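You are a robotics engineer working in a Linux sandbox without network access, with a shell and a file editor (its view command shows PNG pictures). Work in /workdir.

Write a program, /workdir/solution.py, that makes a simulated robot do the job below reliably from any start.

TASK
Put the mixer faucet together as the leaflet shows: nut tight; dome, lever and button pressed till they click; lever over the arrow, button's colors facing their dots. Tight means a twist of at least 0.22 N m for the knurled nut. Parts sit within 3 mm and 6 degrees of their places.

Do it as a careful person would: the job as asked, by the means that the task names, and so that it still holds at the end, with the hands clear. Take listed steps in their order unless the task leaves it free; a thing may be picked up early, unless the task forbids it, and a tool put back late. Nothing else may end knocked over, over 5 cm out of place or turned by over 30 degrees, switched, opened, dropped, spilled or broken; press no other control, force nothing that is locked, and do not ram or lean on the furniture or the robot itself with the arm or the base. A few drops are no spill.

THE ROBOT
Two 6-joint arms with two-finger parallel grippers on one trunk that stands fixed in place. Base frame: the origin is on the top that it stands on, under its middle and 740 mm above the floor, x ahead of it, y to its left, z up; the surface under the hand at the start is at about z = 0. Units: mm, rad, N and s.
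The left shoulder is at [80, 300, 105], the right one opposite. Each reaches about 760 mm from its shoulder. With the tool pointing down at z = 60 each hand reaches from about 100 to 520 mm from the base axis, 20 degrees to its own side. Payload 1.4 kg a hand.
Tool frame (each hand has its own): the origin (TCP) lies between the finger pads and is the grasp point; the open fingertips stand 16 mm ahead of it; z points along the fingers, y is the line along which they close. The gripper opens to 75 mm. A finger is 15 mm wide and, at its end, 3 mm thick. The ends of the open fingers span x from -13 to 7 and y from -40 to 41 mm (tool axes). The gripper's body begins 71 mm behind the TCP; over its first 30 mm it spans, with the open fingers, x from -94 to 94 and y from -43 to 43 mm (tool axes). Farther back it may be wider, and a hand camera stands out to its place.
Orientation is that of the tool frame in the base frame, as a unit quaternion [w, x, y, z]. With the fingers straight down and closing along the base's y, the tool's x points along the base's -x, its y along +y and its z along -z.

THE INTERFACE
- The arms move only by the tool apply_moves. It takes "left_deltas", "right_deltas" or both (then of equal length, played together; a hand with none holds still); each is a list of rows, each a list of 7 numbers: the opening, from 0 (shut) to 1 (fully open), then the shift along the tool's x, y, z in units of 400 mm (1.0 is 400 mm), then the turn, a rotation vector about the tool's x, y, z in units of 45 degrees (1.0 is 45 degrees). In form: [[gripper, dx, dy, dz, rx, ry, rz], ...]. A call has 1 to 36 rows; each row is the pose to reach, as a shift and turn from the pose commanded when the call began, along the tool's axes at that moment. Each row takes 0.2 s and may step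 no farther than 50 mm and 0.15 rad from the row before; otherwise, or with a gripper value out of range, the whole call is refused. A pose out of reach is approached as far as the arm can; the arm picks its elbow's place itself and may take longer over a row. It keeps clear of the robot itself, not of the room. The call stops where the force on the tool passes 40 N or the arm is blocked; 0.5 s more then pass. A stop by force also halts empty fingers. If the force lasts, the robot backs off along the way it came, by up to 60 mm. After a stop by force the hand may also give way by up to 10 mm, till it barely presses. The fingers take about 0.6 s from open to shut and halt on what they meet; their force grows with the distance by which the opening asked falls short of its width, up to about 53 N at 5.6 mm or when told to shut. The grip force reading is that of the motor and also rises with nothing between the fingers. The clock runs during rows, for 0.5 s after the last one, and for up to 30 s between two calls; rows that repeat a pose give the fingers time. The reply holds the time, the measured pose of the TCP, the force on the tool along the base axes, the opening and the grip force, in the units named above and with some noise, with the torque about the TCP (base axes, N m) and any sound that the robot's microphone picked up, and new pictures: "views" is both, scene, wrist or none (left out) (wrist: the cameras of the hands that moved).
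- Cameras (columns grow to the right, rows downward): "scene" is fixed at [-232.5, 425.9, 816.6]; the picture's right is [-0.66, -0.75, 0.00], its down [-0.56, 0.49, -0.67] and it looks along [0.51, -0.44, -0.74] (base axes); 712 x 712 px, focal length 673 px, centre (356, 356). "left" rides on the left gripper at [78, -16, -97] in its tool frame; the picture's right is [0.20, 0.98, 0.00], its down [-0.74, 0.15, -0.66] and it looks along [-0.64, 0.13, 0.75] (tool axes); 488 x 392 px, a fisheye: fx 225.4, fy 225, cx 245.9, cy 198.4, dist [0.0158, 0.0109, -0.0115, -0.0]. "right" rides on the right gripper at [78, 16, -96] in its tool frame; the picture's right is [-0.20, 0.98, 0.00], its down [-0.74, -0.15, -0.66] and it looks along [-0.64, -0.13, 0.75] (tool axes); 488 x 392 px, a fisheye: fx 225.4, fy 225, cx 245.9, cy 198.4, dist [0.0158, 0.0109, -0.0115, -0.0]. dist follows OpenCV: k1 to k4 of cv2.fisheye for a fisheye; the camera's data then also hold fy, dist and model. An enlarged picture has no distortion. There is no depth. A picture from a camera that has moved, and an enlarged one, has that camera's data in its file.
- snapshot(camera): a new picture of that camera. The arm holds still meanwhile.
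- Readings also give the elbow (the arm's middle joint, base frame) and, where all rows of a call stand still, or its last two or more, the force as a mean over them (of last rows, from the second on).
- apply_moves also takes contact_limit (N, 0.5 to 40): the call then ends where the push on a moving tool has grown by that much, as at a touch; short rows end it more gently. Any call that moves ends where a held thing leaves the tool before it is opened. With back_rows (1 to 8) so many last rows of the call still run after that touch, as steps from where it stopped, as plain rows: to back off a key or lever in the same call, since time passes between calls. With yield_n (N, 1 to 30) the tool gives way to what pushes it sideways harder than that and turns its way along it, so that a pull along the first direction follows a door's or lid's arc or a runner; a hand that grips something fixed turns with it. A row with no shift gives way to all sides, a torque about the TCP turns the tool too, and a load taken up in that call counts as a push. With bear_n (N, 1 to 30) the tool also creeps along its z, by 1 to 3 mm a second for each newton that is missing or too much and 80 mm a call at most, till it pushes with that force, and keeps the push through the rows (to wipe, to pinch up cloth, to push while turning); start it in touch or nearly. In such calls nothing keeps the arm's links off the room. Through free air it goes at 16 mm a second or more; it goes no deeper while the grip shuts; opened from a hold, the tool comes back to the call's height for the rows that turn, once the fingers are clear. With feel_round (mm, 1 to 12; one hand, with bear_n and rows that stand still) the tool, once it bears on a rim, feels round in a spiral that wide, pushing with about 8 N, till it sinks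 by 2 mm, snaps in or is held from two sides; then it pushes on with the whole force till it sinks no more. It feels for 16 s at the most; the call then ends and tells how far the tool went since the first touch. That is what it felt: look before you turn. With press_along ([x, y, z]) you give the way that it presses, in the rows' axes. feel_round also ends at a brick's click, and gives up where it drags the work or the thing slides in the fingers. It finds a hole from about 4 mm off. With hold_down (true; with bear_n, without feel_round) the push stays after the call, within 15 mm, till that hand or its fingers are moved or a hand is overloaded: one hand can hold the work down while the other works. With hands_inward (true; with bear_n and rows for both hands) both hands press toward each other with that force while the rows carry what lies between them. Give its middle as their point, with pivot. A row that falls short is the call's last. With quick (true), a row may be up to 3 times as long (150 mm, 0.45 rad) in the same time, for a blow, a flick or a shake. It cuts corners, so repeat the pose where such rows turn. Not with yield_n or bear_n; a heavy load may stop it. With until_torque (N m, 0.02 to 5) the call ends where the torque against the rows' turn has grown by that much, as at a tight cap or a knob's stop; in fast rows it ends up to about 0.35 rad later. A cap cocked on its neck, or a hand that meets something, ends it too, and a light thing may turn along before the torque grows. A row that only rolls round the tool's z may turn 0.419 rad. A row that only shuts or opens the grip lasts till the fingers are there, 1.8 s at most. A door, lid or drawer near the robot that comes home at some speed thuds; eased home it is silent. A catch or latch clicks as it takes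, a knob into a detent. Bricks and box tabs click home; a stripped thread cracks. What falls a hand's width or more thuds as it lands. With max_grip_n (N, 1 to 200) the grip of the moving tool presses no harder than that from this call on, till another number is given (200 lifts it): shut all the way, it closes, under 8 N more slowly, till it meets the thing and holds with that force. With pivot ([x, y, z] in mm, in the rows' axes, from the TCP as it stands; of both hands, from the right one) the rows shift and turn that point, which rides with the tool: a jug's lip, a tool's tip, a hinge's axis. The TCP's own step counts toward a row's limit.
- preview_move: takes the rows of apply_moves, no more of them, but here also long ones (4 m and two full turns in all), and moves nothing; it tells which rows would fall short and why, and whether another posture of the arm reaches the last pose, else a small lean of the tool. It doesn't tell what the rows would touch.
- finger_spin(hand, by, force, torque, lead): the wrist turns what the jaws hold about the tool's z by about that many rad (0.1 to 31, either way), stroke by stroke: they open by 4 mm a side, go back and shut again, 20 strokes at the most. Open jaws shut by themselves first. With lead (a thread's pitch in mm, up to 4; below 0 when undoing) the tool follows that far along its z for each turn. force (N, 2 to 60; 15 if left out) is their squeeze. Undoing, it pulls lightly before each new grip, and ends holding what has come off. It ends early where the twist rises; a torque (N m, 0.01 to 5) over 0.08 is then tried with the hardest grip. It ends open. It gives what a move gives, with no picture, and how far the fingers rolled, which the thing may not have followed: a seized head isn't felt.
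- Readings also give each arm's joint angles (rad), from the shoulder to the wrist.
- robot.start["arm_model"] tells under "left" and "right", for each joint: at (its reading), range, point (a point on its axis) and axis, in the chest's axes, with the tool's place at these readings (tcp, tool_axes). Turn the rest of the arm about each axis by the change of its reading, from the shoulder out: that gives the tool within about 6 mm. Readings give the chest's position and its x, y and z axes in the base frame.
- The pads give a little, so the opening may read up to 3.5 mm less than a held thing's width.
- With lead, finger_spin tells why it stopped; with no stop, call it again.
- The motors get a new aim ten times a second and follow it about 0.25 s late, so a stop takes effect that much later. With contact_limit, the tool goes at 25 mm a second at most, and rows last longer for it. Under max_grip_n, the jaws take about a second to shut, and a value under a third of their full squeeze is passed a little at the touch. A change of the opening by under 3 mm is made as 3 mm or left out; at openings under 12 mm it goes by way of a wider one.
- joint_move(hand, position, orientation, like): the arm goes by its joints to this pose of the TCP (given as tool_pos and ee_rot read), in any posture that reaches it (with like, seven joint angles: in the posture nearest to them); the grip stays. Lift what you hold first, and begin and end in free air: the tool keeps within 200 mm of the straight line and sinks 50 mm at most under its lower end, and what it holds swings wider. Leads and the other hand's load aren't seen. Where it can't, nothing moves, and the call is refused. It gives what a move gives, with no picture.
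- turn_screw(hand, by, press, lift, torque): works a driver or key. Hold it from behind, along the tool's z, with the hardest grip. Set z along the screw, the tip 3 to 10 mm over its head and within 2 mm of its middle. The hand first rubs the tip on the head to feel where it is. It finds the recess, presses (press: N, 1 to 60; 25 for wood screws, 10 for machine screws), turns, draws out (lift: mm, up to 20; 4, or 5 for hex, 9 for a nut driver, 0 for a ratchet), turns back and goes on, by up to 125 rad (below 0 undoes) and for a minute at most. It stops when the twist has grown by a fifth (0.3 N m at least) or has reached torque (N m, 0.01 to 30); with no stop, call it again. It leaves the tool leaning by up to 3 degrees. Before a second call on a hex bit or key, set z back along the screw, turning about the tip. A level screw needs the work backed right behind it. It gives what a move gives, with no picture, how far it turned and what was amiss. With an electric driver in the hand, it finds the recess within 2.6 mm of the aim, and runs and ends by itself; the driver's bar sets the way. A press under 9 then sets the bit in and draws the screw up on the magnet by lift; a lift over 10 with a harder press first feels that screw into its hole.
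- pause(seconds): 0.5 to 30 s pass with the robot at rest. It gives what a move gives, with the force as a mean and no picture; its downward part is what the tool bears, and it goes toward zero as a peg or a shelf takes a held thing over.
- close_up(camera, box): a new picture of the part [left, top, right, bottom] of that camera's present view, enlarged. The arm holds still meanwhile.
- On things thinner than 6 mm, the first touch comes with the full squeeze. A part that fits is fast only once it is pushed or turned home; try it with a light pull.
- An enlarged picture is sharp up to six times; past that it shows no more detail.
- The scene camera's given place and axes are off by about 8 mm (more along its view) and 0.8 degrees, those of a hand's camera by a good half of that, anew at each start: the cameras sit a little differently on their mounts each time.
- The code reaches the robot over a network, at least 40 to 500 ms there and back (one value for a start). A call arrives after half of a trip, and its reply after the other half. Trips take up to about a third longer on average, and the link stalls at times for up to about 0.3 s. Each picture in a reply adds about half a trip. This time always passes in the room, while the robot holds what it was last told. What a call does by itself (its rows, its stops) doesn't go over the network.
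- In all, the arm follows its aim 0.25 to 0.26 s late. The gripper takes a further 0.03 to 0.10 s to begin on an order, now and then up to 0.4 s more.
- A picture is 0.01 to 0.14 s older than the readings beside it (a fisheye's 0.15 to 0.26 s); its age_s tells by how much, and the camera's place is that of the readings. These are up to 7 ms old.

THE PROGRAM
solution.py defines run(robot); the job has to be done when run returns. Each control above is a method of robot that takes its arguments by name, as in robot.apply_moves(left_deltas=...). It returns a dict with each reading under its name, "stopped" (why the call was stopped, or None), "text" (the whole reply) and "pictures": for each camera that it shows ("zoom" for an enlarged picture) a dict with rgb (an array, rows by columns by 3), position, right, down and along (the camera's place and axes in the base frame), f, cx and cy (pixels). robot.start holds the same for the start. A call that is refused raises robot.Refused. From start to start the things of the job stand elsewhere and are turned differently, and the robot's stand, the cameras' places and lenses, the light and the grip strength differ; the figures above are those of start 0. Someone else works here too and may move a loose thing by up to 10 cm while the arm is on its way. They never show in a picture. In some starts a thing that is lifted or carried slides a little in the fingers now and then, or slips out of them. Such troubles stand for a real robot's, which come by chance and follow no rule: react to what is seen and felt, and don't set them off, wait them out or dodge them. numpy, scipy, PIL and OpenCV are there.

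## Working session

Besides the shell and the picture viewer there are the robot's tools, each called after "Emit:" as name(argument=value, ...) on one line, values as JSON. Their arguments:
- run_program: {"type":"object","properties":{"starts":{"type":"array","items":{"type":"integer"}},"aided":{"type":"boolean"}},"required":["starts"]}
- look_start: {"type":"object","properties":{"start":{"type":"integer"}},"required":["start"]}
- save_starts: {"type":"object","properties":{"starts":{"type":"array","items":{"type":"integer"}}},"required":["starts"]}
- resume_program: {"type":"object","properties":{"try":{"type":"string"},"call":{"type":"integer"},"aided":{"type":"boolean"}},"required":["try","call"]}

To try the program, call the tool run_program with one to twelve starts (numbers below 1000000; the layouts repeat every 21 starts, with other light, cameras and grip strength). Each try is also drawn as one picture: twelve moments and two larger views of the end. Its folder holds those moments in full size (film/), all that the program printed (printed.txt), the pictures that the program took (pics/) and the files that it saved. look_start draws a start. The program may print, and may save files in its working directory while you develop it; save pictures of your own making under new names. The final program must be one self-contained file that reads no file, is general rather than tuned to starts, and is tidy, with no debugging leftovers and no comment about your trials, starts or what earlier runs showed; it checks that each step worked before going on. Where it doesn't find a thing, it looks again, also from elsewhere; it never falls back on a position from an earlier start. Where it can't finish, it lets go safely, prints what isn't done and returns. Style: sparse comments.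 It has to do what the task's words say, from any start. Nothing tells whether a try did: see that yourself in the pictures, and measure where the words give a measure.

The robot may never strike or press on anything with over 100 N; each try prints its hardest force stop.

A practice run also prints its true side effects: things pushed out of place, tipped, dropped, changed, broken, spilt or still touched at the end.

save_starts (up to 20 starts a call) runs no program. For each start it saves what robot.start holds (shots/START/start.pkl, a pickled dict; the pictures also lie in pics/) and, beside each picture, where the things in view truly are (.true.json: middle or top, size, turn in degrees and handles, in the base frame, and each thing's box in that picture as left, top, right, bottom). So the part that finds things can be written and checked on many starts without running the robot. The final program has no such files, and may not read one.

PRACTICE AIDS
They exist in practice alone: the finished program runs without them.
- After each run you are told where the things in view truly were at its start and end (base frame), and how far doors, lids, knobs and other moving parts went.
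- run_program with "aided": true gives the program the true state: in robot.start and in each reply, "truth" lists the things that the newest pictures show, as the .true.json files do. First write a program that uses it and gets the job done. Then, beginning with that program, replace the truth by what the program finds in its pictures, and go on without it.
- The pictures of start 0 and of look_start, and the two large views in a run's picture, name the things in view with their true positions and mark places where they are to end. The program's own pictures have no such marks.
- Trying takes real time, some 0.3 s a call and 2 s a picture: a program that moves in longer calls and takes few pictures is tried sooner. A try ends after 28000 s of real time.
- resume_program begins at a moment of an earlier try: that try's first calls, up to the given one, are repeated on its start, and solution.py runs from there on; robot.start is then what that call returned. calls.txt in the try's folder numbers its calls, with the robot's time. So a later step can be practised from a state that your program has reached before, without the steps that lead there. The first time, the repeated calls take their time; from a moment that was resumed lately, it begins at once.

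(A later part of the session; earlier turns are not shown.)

```bash
cd /workdir; cat src/c_vision.py
```

```text
# ---------------------------------------------------------------- pictures

def camera_pose(picture):
    axes = np.c_[picture["right"], picture["down"], picture["along"]]
    return pose(Rotation.from_matrix(axes).as_matrix(), picture["position"])


class View:
    """An undistorted picture with its camera's pose."""

    def __init__(self, picture, camera):
        self.rgb, self.f, self.camera = picture["rgb"], picture["f"], camera
        self.centre = np.array([picture["cx"], picture["cy"]]) - 0.5
        gain = 110 / max(self.rgb.mean(), 30)
        self.smooth = cv2.GaussianBlur(10 * np.sqrt(self.rgb.astype(np.float32) * np.float32(gain) + 8), (0, 0), 1.0)
        self.free = np.ones(self.rgb.shape[:2], np.float32)
        self.edge_maps = {}

    @property
    def eye(self):
        return self.camera[:3, 3]

    def pixel(self, P):
        C = at(inv(self.camera), P)
        return C[..., :2] / np.maximum(C[..., 2:], 1e-3) * self.f + self.centre

    def zoom(self, point):
        """Pixels per mm."""
        return self.f / norm(point - self.eye)

    def slopes(self, P, pivot, ways):
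        """How far the points' pixels move along these ways with a turn about the pivot and a shift."""
        C = at(inv(self.camera), P)
        g = (np.c_[ways, -(ways * C[:, :2]).sum(1) / C[:, 2]] * self.f / C[:, 2:]) @ self.camera[:3, :3].T
        return np.c_[np.cross(P - pivot, g), g]

    def on_plane(self, uv, z):
        way = vector(*np.moveaxis((uv - self.centre) / self.f, -1, 0), 1) @ self.camera[:3, :3].T
        return self.eye + way * ((z - self.eye[2]) / np.minimum(way[..., 2], -1e-3))[..., None]

    def sample(self, image, uv, border=cv2.BORDER_REPLICATE):
        grid = np.clip(uv, -9, 9999).astype(np.float32).reshape(len(uv), -1, 2)
        values = cv2.remap(image, grid, None, cv2.INTER_LINEAR, borderMode=border)
        return values.reshape(uv.shape[:-1] + image.shape[2:])

    def colours(self, P):
        return self.sample(self.rgb, self.pixel(P)).astype(float)

    def likeness(self, colour):
        """How well each pixel has this colour."""
        r, g, b = np.moveaxis(np.log(cv2.GaussianBlur(self.rgb, (0, 0), 1.2) + np.float32(6)), -1, 0)
        return np.exp(-((r - b - colour[0]) / colour[2]) ** 4 - ((g - (r + b) / 2 - colour[1]) / colour[3]) ** 4) * self.free

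    def share(self, likeness, P):
        return self.sample(likeness, self.pixel(P), cv2.BORDER_CONSTANT).mean(-1)

    def shows(self, P):
        return self.sample(self.free, self.pixel(P), cv2.BORDER_CONSTANT) > 0.99

    def blank(self, P):
        """Leaves out the outline of these points."""
        cv2.fillConvexPoly(self.free, cv2.convexHull(np.clip(self.pixel(P), -20000, 20000).astype(np.int32)), 0)

    def outline(self, shape, T, screens):
        """The shape's edges that this view should show, and their share of all."""
        P, t = shape.edges(at(inv(T), self.eye))
        seen = np.ones(len(P), bool)
        for screen in screens:
            seen &= ~screen.hides(at(T, P), self.eye)
        seen &= self.shows(at(T, P))
        return P[seen], t[seen], seen.mean()

    def find_edges(self, P, t, reach):
        """Searches across each edge: gives its normals, offsets (px) and weights."""
        uv = self.pixel(P)
        way = unit(self.pixel(P + 0.01 * t) - uv)
        normal = np.c_[-way[:, 1], way[:, 0]]
        k = np.arange(-int(reach) - 2, int(reach) + 3)
        spots = uv[:, None] + normal[:, None] * k[:, None]
        profile = sum(self.sample(self.smooth, spots + s * way[:, None]) for s in (-2, 0, 2)) / 3
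        g = norm(profile[:, 2:] - profile[:, :-2], axis=-1) / 2
        a, b, c, k = g[:, :-2], g[:, 1:-1], g[:, 2:], k[2:-2]
        peak = (b >= a) & (b > c) & (b > 0.8)
        best = (peak * np.sqrt(b) * np.exp(-(k / reach) ** 2)).argmax(1)
        pick = np.arange(len(P)), best
        offset = k[best] + 0.5 * (a - c)[pick] / np.minimum((a - 2 * b + c)[pick], -1e-6)
        weight = peak[pick] * np.minimum(b[pick] / 3, 1)
        return normal, np.where(weight > 0, offset, 0), weight

    def edge_map(self, slack):
        """For eight directions, how clearly (in per cent) an edge runs that way within so many pixels."""
        if slack not in self.edge_maps:
            gx, gy = (cv2.Sobel(self.smooth, -1, *order, scale=1 / 8) for order in ((1, 0), (0, 1)))
            doubled = (gy * gy - gx * gx).sum(-1) - 2j * (gx * gy).sum(-1)
            strength = np.clip((np.sqrt(abs(doubled)) - 0.6) / 3, 0, 1) * self.free
            disc = cv2.getStructuringElement(cv2.MORPH_ELLIPSE, (2 * (slack // 2) + 1,) * 2)
            maps = np.array([cv2.GaussianBlur(cv2.dilate(np.float32(strength * np.cos(np.angle(doubled) / 2 - a) ** 12), disc),
                                              (0, 0), 0.3 + slack / 3) for a in np.arange(8) * np.pi / 8])
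            maps = np.where(self.free > 0, maps - 0.7 * np.roll(maps, 4, 0), 0.1)
            self.edge_maps[slack] = np.int8(np.rint(100 * np.pad(maps, ((0, 0), (1, 1), (1, 1)), constant_values=0.1)))
        return self.edge_maps[slack]

    def rate(self, shape, poses, slack, count=96):
        """How well the picture's edges bear out each pose, to within slack mm."""
        C = (inv(self.camera) @ poses).astype(np.float32)
        R, origin = C[:, :3, :3], C[:, None, :3, 3]
        P, t = shape.sketch(-(origin @ R)[:, 0], count) @ R.swapaxes(1, 2)
        P += origin
        flat = P[..., :2] / np.maximum(P[..., 2:], 1)
        way = t[..., :2] - flat * t[..., 2:]
        maps = self.edge_map(int(np.clip(slack * self.zoom(poses[len(poses) // 2, :3, 3]), 1, 24)))
        u, v = np.moveaxis(np.clip(flat * np.float32(self.f) + np.float32(self.centre + 1.5), 0, len(maps[0]) - 1).astype(int), -1, 0)
        return maps[np.rint(np.arctan2(way[..., 1], way[..., 0]) * np.float32(8 / np.pi)).astype(int) % 8, v, u].mean(1) / 100

    def solve(self, T, P, uv, firmness=0.0):
        """The pose, near T, that puts the points P on the pixels uv; also their misses."""
        x = np.zeros(6)
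        prior = firmness * np.diag(1 / np.repeat([0.07, 15], 3) ** 2) + 1e-9 * np.eye(6)
        for scale in (30, 10, 4, 2, 1, 0.7, 0.5, 0.5):
            W = at(T, P)
            miss = uv - self.pixel(W)
            J = np.vstack([self.slopes(W, W.mean(0), np.tile(axis, (len(P), 1))) for axis in np.eye(2)])
            w = np.tile(1 / (1 + (norm(miss, axis=1) / scale) ** 2), 2) if len(P) > 8 else np.ones(len(J))
            step = np.linalg.solve((J.T * w) @ J + prior, (J.T * w) @ miss.T.ravel() - prior @ x)
            x, T = x + step, about(W.mean(0), twist(step)) @ T
        return T, uv - self.pixel(at(T, P))


def fit(views, shape, T, doubt, reaches=(2, 1.5, 1, 0.7, 0.5), screens=()):
    """Draws a shape's edges onto those in the views. Doubt: how far off T's turns and shifts may be. Gives pose and score."""
    prior, moved = np.diag(10 / np.square(doubt)), np.zeros(6)
    for i, reach in enumerate(reaches):
        if i % 3 == 0:
            outlines = [(view, *view.outline(shape, T, screens)) for view in views]
            outlines = [(view, P, t) for view, P, t, share in outlines if len(P) > 12 and share > 0.15]
            if not outlines:
                return T, 0.0
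        rows = []
        for view, P, t in outlines:
            pixels = max(reach * view.zoom(T[:3, 3]), 2)
            normal, offset, weight = view.find_edges(at(T, P), t @ T[:3, :3].T, pixels)
            rows.append((view.slopes(at(T, P), T[:3, 3], normal), offset, weight, np.full(len(P), pixels)))
        J, offset, weight, pixels = map(np.concatenate, zip(*rows))
        step = np.zeros(6)
        for sharpness in (1, 2, 3):
            w = weight / (1 + ((offset - J @ step) * sharpness / pixels) ** 2) ** 2
            step = np.linalg.solve((J.T * w) @ J + prior, (J.T * w) @ offset - prior @ moved)
        moved, T = moved + step, about(T[:3, 3], twist(step)) @ T
    return T, float(np.mean(weight * np.exp(-2 * ((offset - J @ step) / pixels) ** 2)))


def refine(views, shape, guesses, doubt, slacks=(3, 1.5, 0.8), screens=()):
    """Searches round the guessed poses, ever more finely, and fits the best. Gives pose and score."""
    dice, poses = np.random.default_rng(0), np.reshape(guesses, (-1, 4, 4))
    for i, slack in enumerate(slacks):
        steps = twist((dice.normal(size=(3000, 6)) * doubt * 0.4 ** i).T)
        steps[:len(poses)] = np.eye(4)
        poses = poses[np.arange(3000) % len(poses)]
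        pivots = shift(*at(poses, shape.middle).T)
        poses = pivots @ steps @ inv(pivots) @ poses
        poses = poses[np.argsort(-sum(view.rate(shape, poses, slack) for view in views))[:40]]
    return max((fit(views, shape, T, doubt, screens=screens) for T in poses[[0, 2, 6]]), key=lambda result: result[1])


def spot_block(view):
    """The block's pose from its two dots and its arrow, or None."""
    hue, sat, val = cv2.split(cv2.cvtColor(cv2.GaussianBlur(view.rgb, (0, 0), 0.8), cv2.COLOR_RGB2HSV))
    hues = ((hue < 8) | (hue > 168), (hue > 100) & (hue < 132), (hue > 16) & (hue < 36))
    islands = [[], [], []]
    for colour, found in zip(hues, islands):
        for floor in (120, 170):
            _, _, stats, middles = cv2.connectedComponentsWithStats(np.uint8(colour & (sat > floor) & (val > 40)))
            for stat, uv in zip(stats[1:], middles[1:]):
                if stat[4] < 12:
                    continue
                p, *near = view.on_plane(uv + [[0, 0], [1, 0], [0, 1]], SLAB)
                area = stat[4] * norm(np.cross(*(near - p)))
                if 100 < area < 600 and stat[4] > 0.3 * stat[2] * stat[3] and norm(p) < 800:
                    found.append((uv, p))
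    best, least = None, 0.25
    for marks in itertools.product(*islands):
        red, blue, arrow = (complex(*p[:2]) for _, p in marks)
        scale = (red - blue) / complex(*(MARKS[0] - MARKS[1])[:2])
        miss = abs(arrow - (red + blue) / 2 - scale * (MARKS[2, 0] - MARKS[0, 0])) / 60 + abs(abs(scale) - 1) / 2
        if miss < least:
            origin = (red + blue) / 2 - scale * MARKS[0, 0]
            best, least = (shift(origin.real, origin.imag, 0) @ turn(0, 0, np.angle(scale)), marks), miss
    return None if best is None else view.solve(best[0], MARKS, np.array([uv for uv, _ in best[1]]), 1.0)[0]


class Granite:
    """A map of the block's speckled top, made from this run's pictures; it gives the block's pose exactly."""
    SCALE = 2.5
    GRID = np.stack(np.meshgrid(np.arange(-80, 80, 1 / SCALE), np.arange(-100, 100, 1 / SCALE), [SLAB],
                                indexing="ij"), -1)[:, :, 0]

    def __init__(self, views, poses):
        self.map, self.known = self.flatten(views[0], poses[0])
        pairs = [self.pairs(v, T, 24) for v, T in zip(views, poses)]
        usable = [(v, T, p) for v, T, p in zip(views, poses, pairs) if len(p[0]) > 25]
        if len(usable) < 4:
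            raise Trouble("the block is not seen well enough")
        dots = np.median([[self.dot(v, v.solve(T, *p)[0], mark) for mark in MARKS[:2]] for v, T, p in usable], 0)

        def warp(P, h):
            """Takes skew and perspective out of the map, and keeps the dots in their places."""
            z, (red, blue), marks = (Q[:, 0] + 1j * Q[:, 1] for Q in (P, dots, MARKS))
            z, red, blue = ((w + complex(*h[:2]) * w.conj()) / (1 + (h[2] * w.real + h[3] * w.imag) / 50) for w in (z, red, blue))
            z = marks[0] + (z - red) * (marks[1] - marks[0]) / (blue - red)
            return vector(z.real, z.imag, SLAB)

        h = least_squares(lambda h: np.concatenate([v.solve(T, warp(P, h), uv)[1].ravel() for v, T, (P, uv) in usable]),
                          np.zeros(4), loss="soft_l1", f_scale=0.3, max_nfev=12).x
        flats = [self.flatten(v, v.solve(T, warp(P, h), uv)[0]) for v, T, (P, uv) in usable]
        self.known = np.sum([ok for _, ok in flats], 0) > 0
        self.map = np.ma.median(np.ma.array([f for f, _ in flats], mask=[~ok for _, ok in flats]), 0).filled(0).astype(np.float32)

    def dot(self, view, T, mark):
        colour = view.colours(at(T, self.GRID))
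        away = norm(self.GRID - mark, axis=-1)
        tint = colour[..., 0] - colour[..., 2]
        inner, outer = np.median(tint[away < 5]), np.median(tint[(away > 11) & (away < 14)])
        return self.GRID[((tint - outer) / (inner - outer) > 0.5) & (away < 12)].mean(0)

    def flatten(self, view, T):
        way = unit(at(inv(T), view.eye) - self.GRID)
        along = np.clip(-(self.GRID * way)[..., :2].sum(-1) / np.maximum((way[..., :2] ** 2).sum(-1), 1e-6), 0, 95 / way[..., 2])
        clear = norm((self.GRID + along[..., None] * way)[..., :2], axis=-1) > 24
        ok = clear & view.shows(at(T, self.GRID)) & (abs(self.GRID[..., :2]) < [63, 83]).all(-1)
        flat = view.sample(view.rgb.astype(np.float32).mean(-1), view.pixel(at(T, self.GRID)))
        mean = cv2.GaussianBlur(flat, (0, 0), 8)
        return (flat - mean) / (mean + 10), ok

    def pairs(self, view, T, reach, half=13):
        """Map points and the pixels at which the view shows them."""
        flat, ok = self.flatten(view, T)
        usable = cv2.erode(np.uint8(ok & self.known), np.ones((2 * half + 1,) * 2, np.uint8))
        edge, points, moved = half + reach, [], []
        for i, j in itertools.product(*(range(edge, n - edge, 18) for n in flat.shape)):
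            if not usable[i, j]:
                continue
            c = cv2.matchTemplate(flat[i - edge:i + edge + 1, j - edge:j + edge + 1],
                                  self.map[i - half:i + half + 1, j - half:j + half + 1], cv2.TM_CCOEFF_NORMED)
            a, b = np.unravel_index(c.argmax(), c.shape)
            if c[a, b] > 0.65 and 0 < min(a, b) and max(a, b) < 2 * reach:
                fine = [0.5 * (u - w) / min(u - 2 * v + w, -1e-6) for u, v, w in (c[a - 1:a + 2, b], c[a, b - 1:b + 2])]
                points.append(self.GRID[i, j])
                moved.append(self.GRID[i, j] + np.r_[np.add([a, b], fine) - reach, 0] / self.SCALE)
        return np.reshape(points, (-1, 3)), view.pixel(at(T, np.reshape(moved, (-1, 3))))

    def track(self, view, T=np.eye(4)):
        """The block's pose, or None."""
        for reach in (28, 6):
            P, uv = self.pairs(view, T, reach)
            if len(P) < 20:
                return None
            T, miss = view.solve(T, P, uv)
        good = P[norm(miss, axis=1) < 0.7]
        return T if len(good) >= 20 and np.linalg.eigvalsh(np.cov(good[:, :2].T))[0] > 40 else None


def button_turn(views, T):
    """The button's pose, turned so that its red half lies toward its +y."""
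    angles = rad(np.arange(0, 360, 3))
    spots = np.concatenate([vector(r * np.cos(angles), r * np.sin(angles), 12.45) for r in (3, 4, 5)])
    for _ in range(2):
        colours = np.mean([view.colours(at(T, spots)) for view in views], 0)
        tint = (colours[:, 0] - colours[:, 2]) / (colours[:, 0] + colours[:, 2] + 20)
        red = np.clip((tint - np.mean(np.percentile(tint, [20, 80]))) * 8, -1, 1) @ spots
        T = T @ turn(0, 0, np.arctan2(red[1], red[0]) - np.pi / 2)
    return T


def lug_turn(view, T):
    """The cartridge's pose, turned so that its white lug and its square stem fit the picture."""
    poses = T @ turn(0, 0, rad(np.arange(0, 360, 3)))
    lug = at(poses, vector(-19.5, [-2, 0, 2], 35.4))
    hidden = CARTRIDGE.hides(at(inv(T), lug[:, 1]) + 1.5 * UP, at(inv(T), view.eye))
    white = np.where(hidden, 0.4, view.share(view.likeness(PALE), lug))
    return poses[np.argmax(view.rate(CARTRIDGE, poses, 0.8) + 0.3 * white)]


def sightings(view, part, known, dice):
    """The likeliest places of a loose part in a view: for each a rating and some poses."""
    like = view.likeness(part.colour)
    scale = view.zoom(view.on_plane(np.full(2, len(like) / 2), 0))
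    like *= np.clip(3.5 - 5 * cv2.blur(like, (int(90 * scale) | 1,) * 2), 0, 1)
    for thing in known:
        for uv in view.pixel(at(thing.pose, np.r_[thing.shape.skin, thing.shape.flesh])).clip(-99, 999):
            cv2.circle(like, uv.astype(int).tolist(), int(6 * scale), 0, -1)
    uv = np.argwhere(cv2.erode(like, np.ones((3, 3))) > 0.5)[:, ::-1]
    spots = view.on_plane(uv, 20)
    uv = uv[((spots[:, :2] > TABLE[0]) & (spots[:, :2] < TABLE[1])).all(1) & (norm(spots - view.eye, axis=1) < 520)]
    if len(uv) < 10:
        return []
    n, likely = min(30000, len(uv) * (2 + 10 * part.keyed)), []
    for rest in part.rests:
        poses = part.resting(0, 0, dice.uniform(0, 2 * np.pi, n), FLOOR, rest)
        anchors = at(poses, dice.choice(part.shape.flesh, (n, 1)))[:, 0]
        poses = shift(*(view.on_plane(dice.choice(uv, n), anchors[:, 2]) - anchors).T) @ poses
        rating = view.rate(part.shape, poses, 5, 24) + 0.3 * view.share(like, at(poses, part.shape.flesh[:10]))
        likely.append(poses[np.argsort(-rating)[:500]])
    poses = np.concatenate(likely)
    share = view.share(like, at(poses, part.shape.flesh))
    rating = (view.rate(part.shape, poses, 4) + 0.3 * share) * (share > 0.12)
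    middles, found = at(poses, part.shape.middle), []
    while len(found) < 3 and rating.max() > 0.4:
        rivals = rating * (norm(middles - middles[rating.argmax()], axis=1) < 25)
        found.append((rating.max(), poses[np.argsort(-rivals)[:min(12, np.count_nonzero(rivals))]]))
        rating = rating - rivals
    return found


def spot_trays(views):
    grid = np.stack(np.meshgrid(*map(np.arange, *TABLE, (5, 5)), [FLOOR]), -1).reshape(-1, 3)
    votes = sum((view.share(view.likeness(SLATE), grid[:, None]) - 0.4) * view.shows(grid) for view in views)
    trays = []
    for side, shape in zip((1, -1), TRAYS):
        blue = grid[(votes > 0) & (side * grid[:, 1] > 0)]
        if len(blue) > 600:
            way = np.linalg.eigh(np.cov(blue[:, :2].T))[1][:, 0]
            guess = shift(*blue.mean(0)[:2], 0) @ turn(0, 0, np.arctan(way[1] / way[0]))
            T, _ = refine(views, shape, guess, [0.001, 0.001, 0.1, 12, 12, 0.2], (16, 8, 4))
            trays.append(Thing("tray", shape, T))
    return trays
```

```bash
cd /workdir; cat src/d_arm.py
```

```text
# ---------------------------------------------------------------- the arms

DEBUG = False
LOW = np.array([-2.583, -1.536, 0.035, -1.536, 0.035, -2.059])
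HIGH = np.array([3.019, 2.059, 3.054, 1.536, 3.107, 2.059])
WRIST_TO_TCP = np.array([44, 0, 166.3])
SAG = rad([0, 0.06, 0.14, 0.2, 0.75, 0.5])
STIFFNESS = np.array([85, 85, 85, 10, 10, 10])


def links(side, q):
    """The frames of the six joints and of the tool; side is 1 for the left arm, -1 for the right."""
    q = np.moveaxis(q, -1, 0)
    steps = (shift(60, 300 * side, 105) @ turn(0, 0, -side * q[0]),
             shift(20, 0, 0) @ turn(0, q[1], 0),
             shift(0, 0, 264) @ turn(0, q[2] - np.pi / 2, 0),
             shift(245, 0, 60) @ turn(0, q[3] - np.pi / 2, 0),
             shift(0, 0, -74) @ turn(side * (q[4] - np.pi / 2), 0, 0),
             turn(0, 0, side * q[5]),
             np.diag([-1, 1, -1, 1]) @ shift(*WRIST_TO_TCP))
    return np.array(list(itertools.accumulate(steps, np.matmul)))


def joints(side, T):
    """Joint angles for tool poses; nan where the arm is too short."""
    x, y, z = np.moveaxis(at(T, -WRIST_TO_TCP) - [60, 300 * side, 105], -1, 0)
    azimuth = np.arctan2(y, x)
    R = turn(0, 0, -azimuth) @ T
    pitch = np.arctan2(R[..., 0, 2], -R[..., 2, 2])
    yaw = np.arcsin(np.clip(R[..., 1, 2], -1, 1))
    r, z = np.hypot(x, y) - 20 - 74 * np.sin(pitch), z + 74 * np.cos(pitch)
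    c = (264 ** 2 + r * r + z * z - 245 ** 2 - 60 ** 2) / (2 * 264 * np.hypot(r, z))
    upper = np.pi / 2 - np.arctan2(z, r) - np.arccos(np.where(abs(c) < 0.995, c, np.nan))
    fore = np.pi / 2 - np.arctan2(z - 264 * np.cos(upper), r - 264 * np.sin(upper)) + np.arctan2(60, 245)
    back = turn(0, -pitch, 0).swapaxes(-1, -2) @ R
    roll = np.arctan2(back[..., 0, 1], -back[..., 0, 0])
    return vector(-azimuth * side, upper, fore - upper, np.pi - pitch - fore, np.pi / 2 + side * yaw, -side * roll)


def levers(side, frames, point, force):
    """The torque (N m) that a force at a point puts on each joint."""
    axes = np.array([s * F[..., :3, i] for F, i, s in zip(frames, (2, 1, 1, 1, 0, 2), (-side, 1, 1, 1, side, side))])
    return np.moveaxis((np.cross(point - frames[:6, ..., :3, 3], force) * axes).sum(-1), 0, -1) / 1000


def weight(side, q):
    frames = links(side, np.nan_to_num(q))
    masses = ((1, [0, 0, 132], 12), (2, [122, 0, 30], 9), (3, [0, 0, -37], 4), (5, [-5, 0, -60], 10))
    return sum(levers(side, frames, at(frames[i], p), -m * UP) * (np.arange(6) <= i) for i, p, m in masses)


def room(q):
    """How far the joints are from their stops."""
    return np.nan_to_num(np.minimum(q - LOW, HIGH - q).min(-1), nan=-1.0)


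def finger(width, side):
    """Points on both faces of a finger, in the tool's frame."""
    points = []
    for z in (16, 11, 5, -3, -12, -22, -33, -45, -56):
        back, thickness = np.interp(z, [-58, -52, -39, 16], [-96, -80, -58, -6]), np.interp(z, [-55, -10, 16], [24, 7, 3])
        for x in np.linspace(back, 6.5, int((6.5 - back) / (4 + (16 - z) / 7)) + 1):
            points += [(x, side * (width / 2 + y), z) for y in (0, thickness)]
    return np.array(points)


def hand(width, side):
    """Balls (x, y, z, radius) that make up a hand."""
    fingers = np.r_[finger(width, 1), finger(width, -1)]
    palm = [(x, y, -73, 15) for x in np.linspace(-81, -7, 5) for y in np.linspace(-1, 1, 5) * max(28, width / 2 + 9)]
    motor = [(-44, 0, z, 33) for z in (-110, -140, -170, -200)]
    camera = [(x, -16 * side * x / 84, -108, 12) for x in (10, 32, 54)] + [(84, -16 * side, -104, 22)]
    return np.r_[np.c_[fingers, np.zeros(len(fingers))], palm, motor, camera]


class Arm:
    """One arm. Its poses are true ones in the block's frame: the readings, put right by calibration."""

    def __init__(self, robot, name):
        self.robot, self.name, self.side = robot, name, 1 if name == "left" else -1
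        self.lens = {k: v for k, v in robot.start["pictures"][name].items() if k != "rgb"}
        self.offsets, self.sag, self.stand = np.zeros(6), SAG, np.eye(4)
        self.read(robot.start)
        self.aim = self.motors.copy()
        self.given_mount = inv(links(self.side, self.motors)[-1]) @ camera_pose(self.lens)
        self.mount = self.given_mount
        self.opening, self.lead, self.load, self.hold = self.width, np.zeros(6), None, None
        self.snapped = False

    def read(self, reply):
        self.reply = reply
        angles = np.delete(reply[self.name + "_joint angles"], 2)
        q = joints(self.side, pose(links(self.side, angles)[-1, :3, :3], reply[self.name + "_tool_pos"]))
        self.motors = q if abs(q - angles).max() < 0.02 else angles
        self.width = reply[self.name + "_grip_width"]
        self.force = np.array(reply[self.name + "_ft_force"])

    def listen(self, reply):
        self.snapped |= any(line.startswith("heard") and ("snap" in line or "click" in line) for line in reply["text"].splitlines())

    def frames(self, motors):
        return self.stand @ links(self.side, motors + self.offsets + self.sag * weight(self.side, motors))

    def tool_at(self, motors):
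        return self.frames(motors)[-1]

    @property
    def tool(self):
        return self.tool_at(self.motors)

    @property
    def carried(self):
        return self.tool @ self.hold

    @property
    def base(self):
        return at(self.stand, [60, 300 * self.side, 0])

    def motors_for(self, T):
        q = joints(self.side, inv(self.stand) @ T) - self.offsets
        return q - self.sag * weight(self.side, q)

    def azimuth(self, point):
        return np.arctan2(point[1] - self.base[1], point[0] - self.base[0])

    def parking(self):
        azimuth = max(0.6 * self.side, np.arcsin(np.clip((WALL + 135 - self.base[1]) / 230, -1, 0.3)))
        return self.motors_for(shift(*self.base) @ turn(0, 0, azimuth) @ shift(230, 0, 240) @ leaning(0, rad(25)))

    def rows(self, aims):
        steps = inv(links(self.side, self.aim)[-1]) @ links(self.side, aims)[-1]
        rows = np.c_[np.full(len(steps), min(self.opening / 75, 1.0)), steps[:, :3, 3] / 400, rotvec(steps) / (np.pi / 4)]
        return {self.name + "_deltas": rows.tolist()}

    def allows(self, T):
        """Whether the robot, which keeps its hands off its body, lets the tool come down to this pose with a little to spare."""
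        nearer = shift(*6 * unit((self.base - T[:3, 3]) * [1, 1, 0])) @ T
        aims = self.motors_for(np.array([raised(T, 35), T, nearer]))
        aims = np.r_[np.linspace(self.aim, aims[0], 7)[1:-1], aims[room(aims) > 0]]
        try:
            short, _, why = self.robot.preview_move(**self.rows(aims))["text"].partition("(")
        except self.robot.Refused:
            return True
        return "body" not in why or not set(short) & set("678")

    def play(self, aims, **options):
        """Runs through joint aims. Gives why the robot stopped, or None."""
        aims = np.array(aims)
        for i in range(0, len(aims), 36):
            try:
                self.read(self.robot.apply_moves(**self.rows(aims[i:i + 36]), **options))
            except self.robot.Refused as refusal:
                raise Trouble(f"the {self.name} arm refused a move: {refusal}") from refusal
            self.aim = aims[i:i + 36][-1]
            self.listen(self.reply)
            if self.load and self.width < self.load.width - 7:
                part = self.unload()
                part.lose()
                self.slacken()
                raise Trouble(f"the {part.name} slipped out")
            if self.reply["stopped"]:
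                self.slacken()
                break
        return self.reply["stopped"]

    def slacken(self):
        self.aim, self.lead = self.motors.copy(), np.zeros(6)

    def unload(self):
        part, self.load.pose, self.load = self.load, self.carried, None
        return part

    def go(self, aims):
        """A move through free air."""
        stop = self.play(aims)
        if stop:
            raise Trouble(f"the {self.name} arm stopped: {stop}")
        self.aim = np.clip(self.aim, self.motors - 0.03, self.motors + 0.03)
        self.lead = self.aim - self.motors

    def grip(self, opening, **options):
        self.opening = opening
        return self.play([self.aim] * 2, **options)

    def trace(self, poses, push=0.0, **options):
        """Runs through tool poses, allowing for the joints' friction and bearing down with this force."""
        poses = np.reshape(poses, (-1, 4, 4))
        q = self.motors_for(poses)
        if room(q).min() < 0:
            raise Trouble(f"out of the {self.name} arm's reach")
        path = [self.aim]
        for aim in q + self.lead + levers(self.side, self.frames(q), poses[:, :3, 3], -push * UP) / STIFFNESS:
            path += self.swing(path[-1], aim)
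        return self.play(path[1:] + path[-1:], **options)

    def creep(self, T):
        """A step that also makes up for what the last one fell short."""
        if self.trace(T):
            raise Trouble(f"the {self.name} hand met something")
        self.lead = np.clip(self.aim - self.motors, -0.04, 0.04)

    def descend(self, T, point, tolerance):
        """Brings a point of the tool down to its place in ever shorter steps, so that the joints do not reverse."""
        tries = 4
        for _ in range(24):
            miss = at(self.tool, point) - at(T, point)
            centred = norm(miss[:2]) < tolerance
            if DEBUG: print("     ", miss, self.force)
            if miss[2] < tolerance:
                tries -= 1
                if centred or not tries:
                    return miss
            self.creep(raised(T, max(0.55 * miss[2] - (tolerance if centred else 0.2), min(miss[2] - 0.2, 0))))
        raise Trouble(f"the {self.name} hand does not get down")

    def rise(self, height):
        """Straight up, as far as the arm reaches."""
        aims = self.motors_for(between(self.tool, raised(self.tool, height), 10))
        path = [self.aim]
        for aim in itertools.takewhile(lambda q: room(q) > 0, aims):
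            path += self.swing(path[-1], aim)
        self.go(path)

    def swing(self, a, b):
        """Joint aims from a to b, in steps that a row may take."""
        for n in itertools.count(int(abs(b - a).max() / 0.1) + 1):
            aims = a + np.outer(0.5 - 0.5 * np.cos(np.linspace(0, np.pi, n + 1)), b - a)
            tools = links(self.side, aims)[-1]
            steps = inv(tools[:-1]) @ tools[1:]
            if norm(steps[:, :3, 3], axis=1).max() < 40 and norm(rotvec(steps), axis=1).max() < 0.13:
                return list(aims[1:])

    def fisheye(self, C):
        r = np.maximum(np.hypot(C[..., 0], C[..., 1]), 1e-9)
        a = np.arctan2(r, C[..., 2])
        a = a * np.polyval([*self.lens["dist"][::-1], 1], np.minimum(a * a, 2))
        return C[..., :2] * (a / r)[..., None] * [self.lens["f"], self.lens["fy"]] + [self.lens["cx"], self.lens["cy"]]

    def look(self, points, margin=6):
        """An enlarged picture that holds these points."""
        uv = self.fisheye(at(inv(self.tool @ self.mount), points))
        low = np.clip(uv.min(0) - margin, [30, 0], [420, 300])
        high = np.clip(uv.max(0) + margin, low + 30, [458, 340])
        reply = self.robot.close_up(camera=self.name, box=[int(v) for v in (*low, *high)])
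        self.listen(reply)
        picture = reply["pictures"]["zoom"]
        motors = joints(self.side, camera_pose(picture) @ inv(self.given_mount))
        self.motors = motors if np.isfinite(motors).all() else self.motors
        view = View(picture, self.tool @ self.mount)
        view.motors = self.motors
        for side in (1, -1):
            view.blank(at(self.tool, finger(self.width - 2, side) * [1.05, 1.03, 1.05]))
        return view

    def calibrate(self, views, blocks):
        """Fits joint offsets, sag, camera mount and stand to the block's poses in these views."""
        motors, cameras = np.array([v.motors for v in views]), inv(blocks) @ np.array([v.camera for v in views])
        spread = np.r_[[0.015] * 3, [0.04] * 3, [0.007] * 3, [4] * 3, [0.03] * 3, [20] * 3, SAG * 0.4 + 1e-5]
        stand, base = self.stand, self.base

        def misses(x):
            self.offsets, self.mount = x[:6], self.given_mount @ twist(x[6:12])
            self.stand, self.sag = about(base, twist(x[12:18])) @ stand, SAG + x[18:]
            D = inv(cameras) @ self.tool_at(motors) @ self.mount
            return np.r_[D[:, :3, 3].ravel(), 250 * rotvec(D).ravel(), 0.5 * x / spread]

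        x = least_squares(misses, np.zeros(len(spread)), x_scale=spread, loss="soft_l1").x
        return np.sqrt(np.mean(misses(x)[:3 * len(motors)] ** 2))
```

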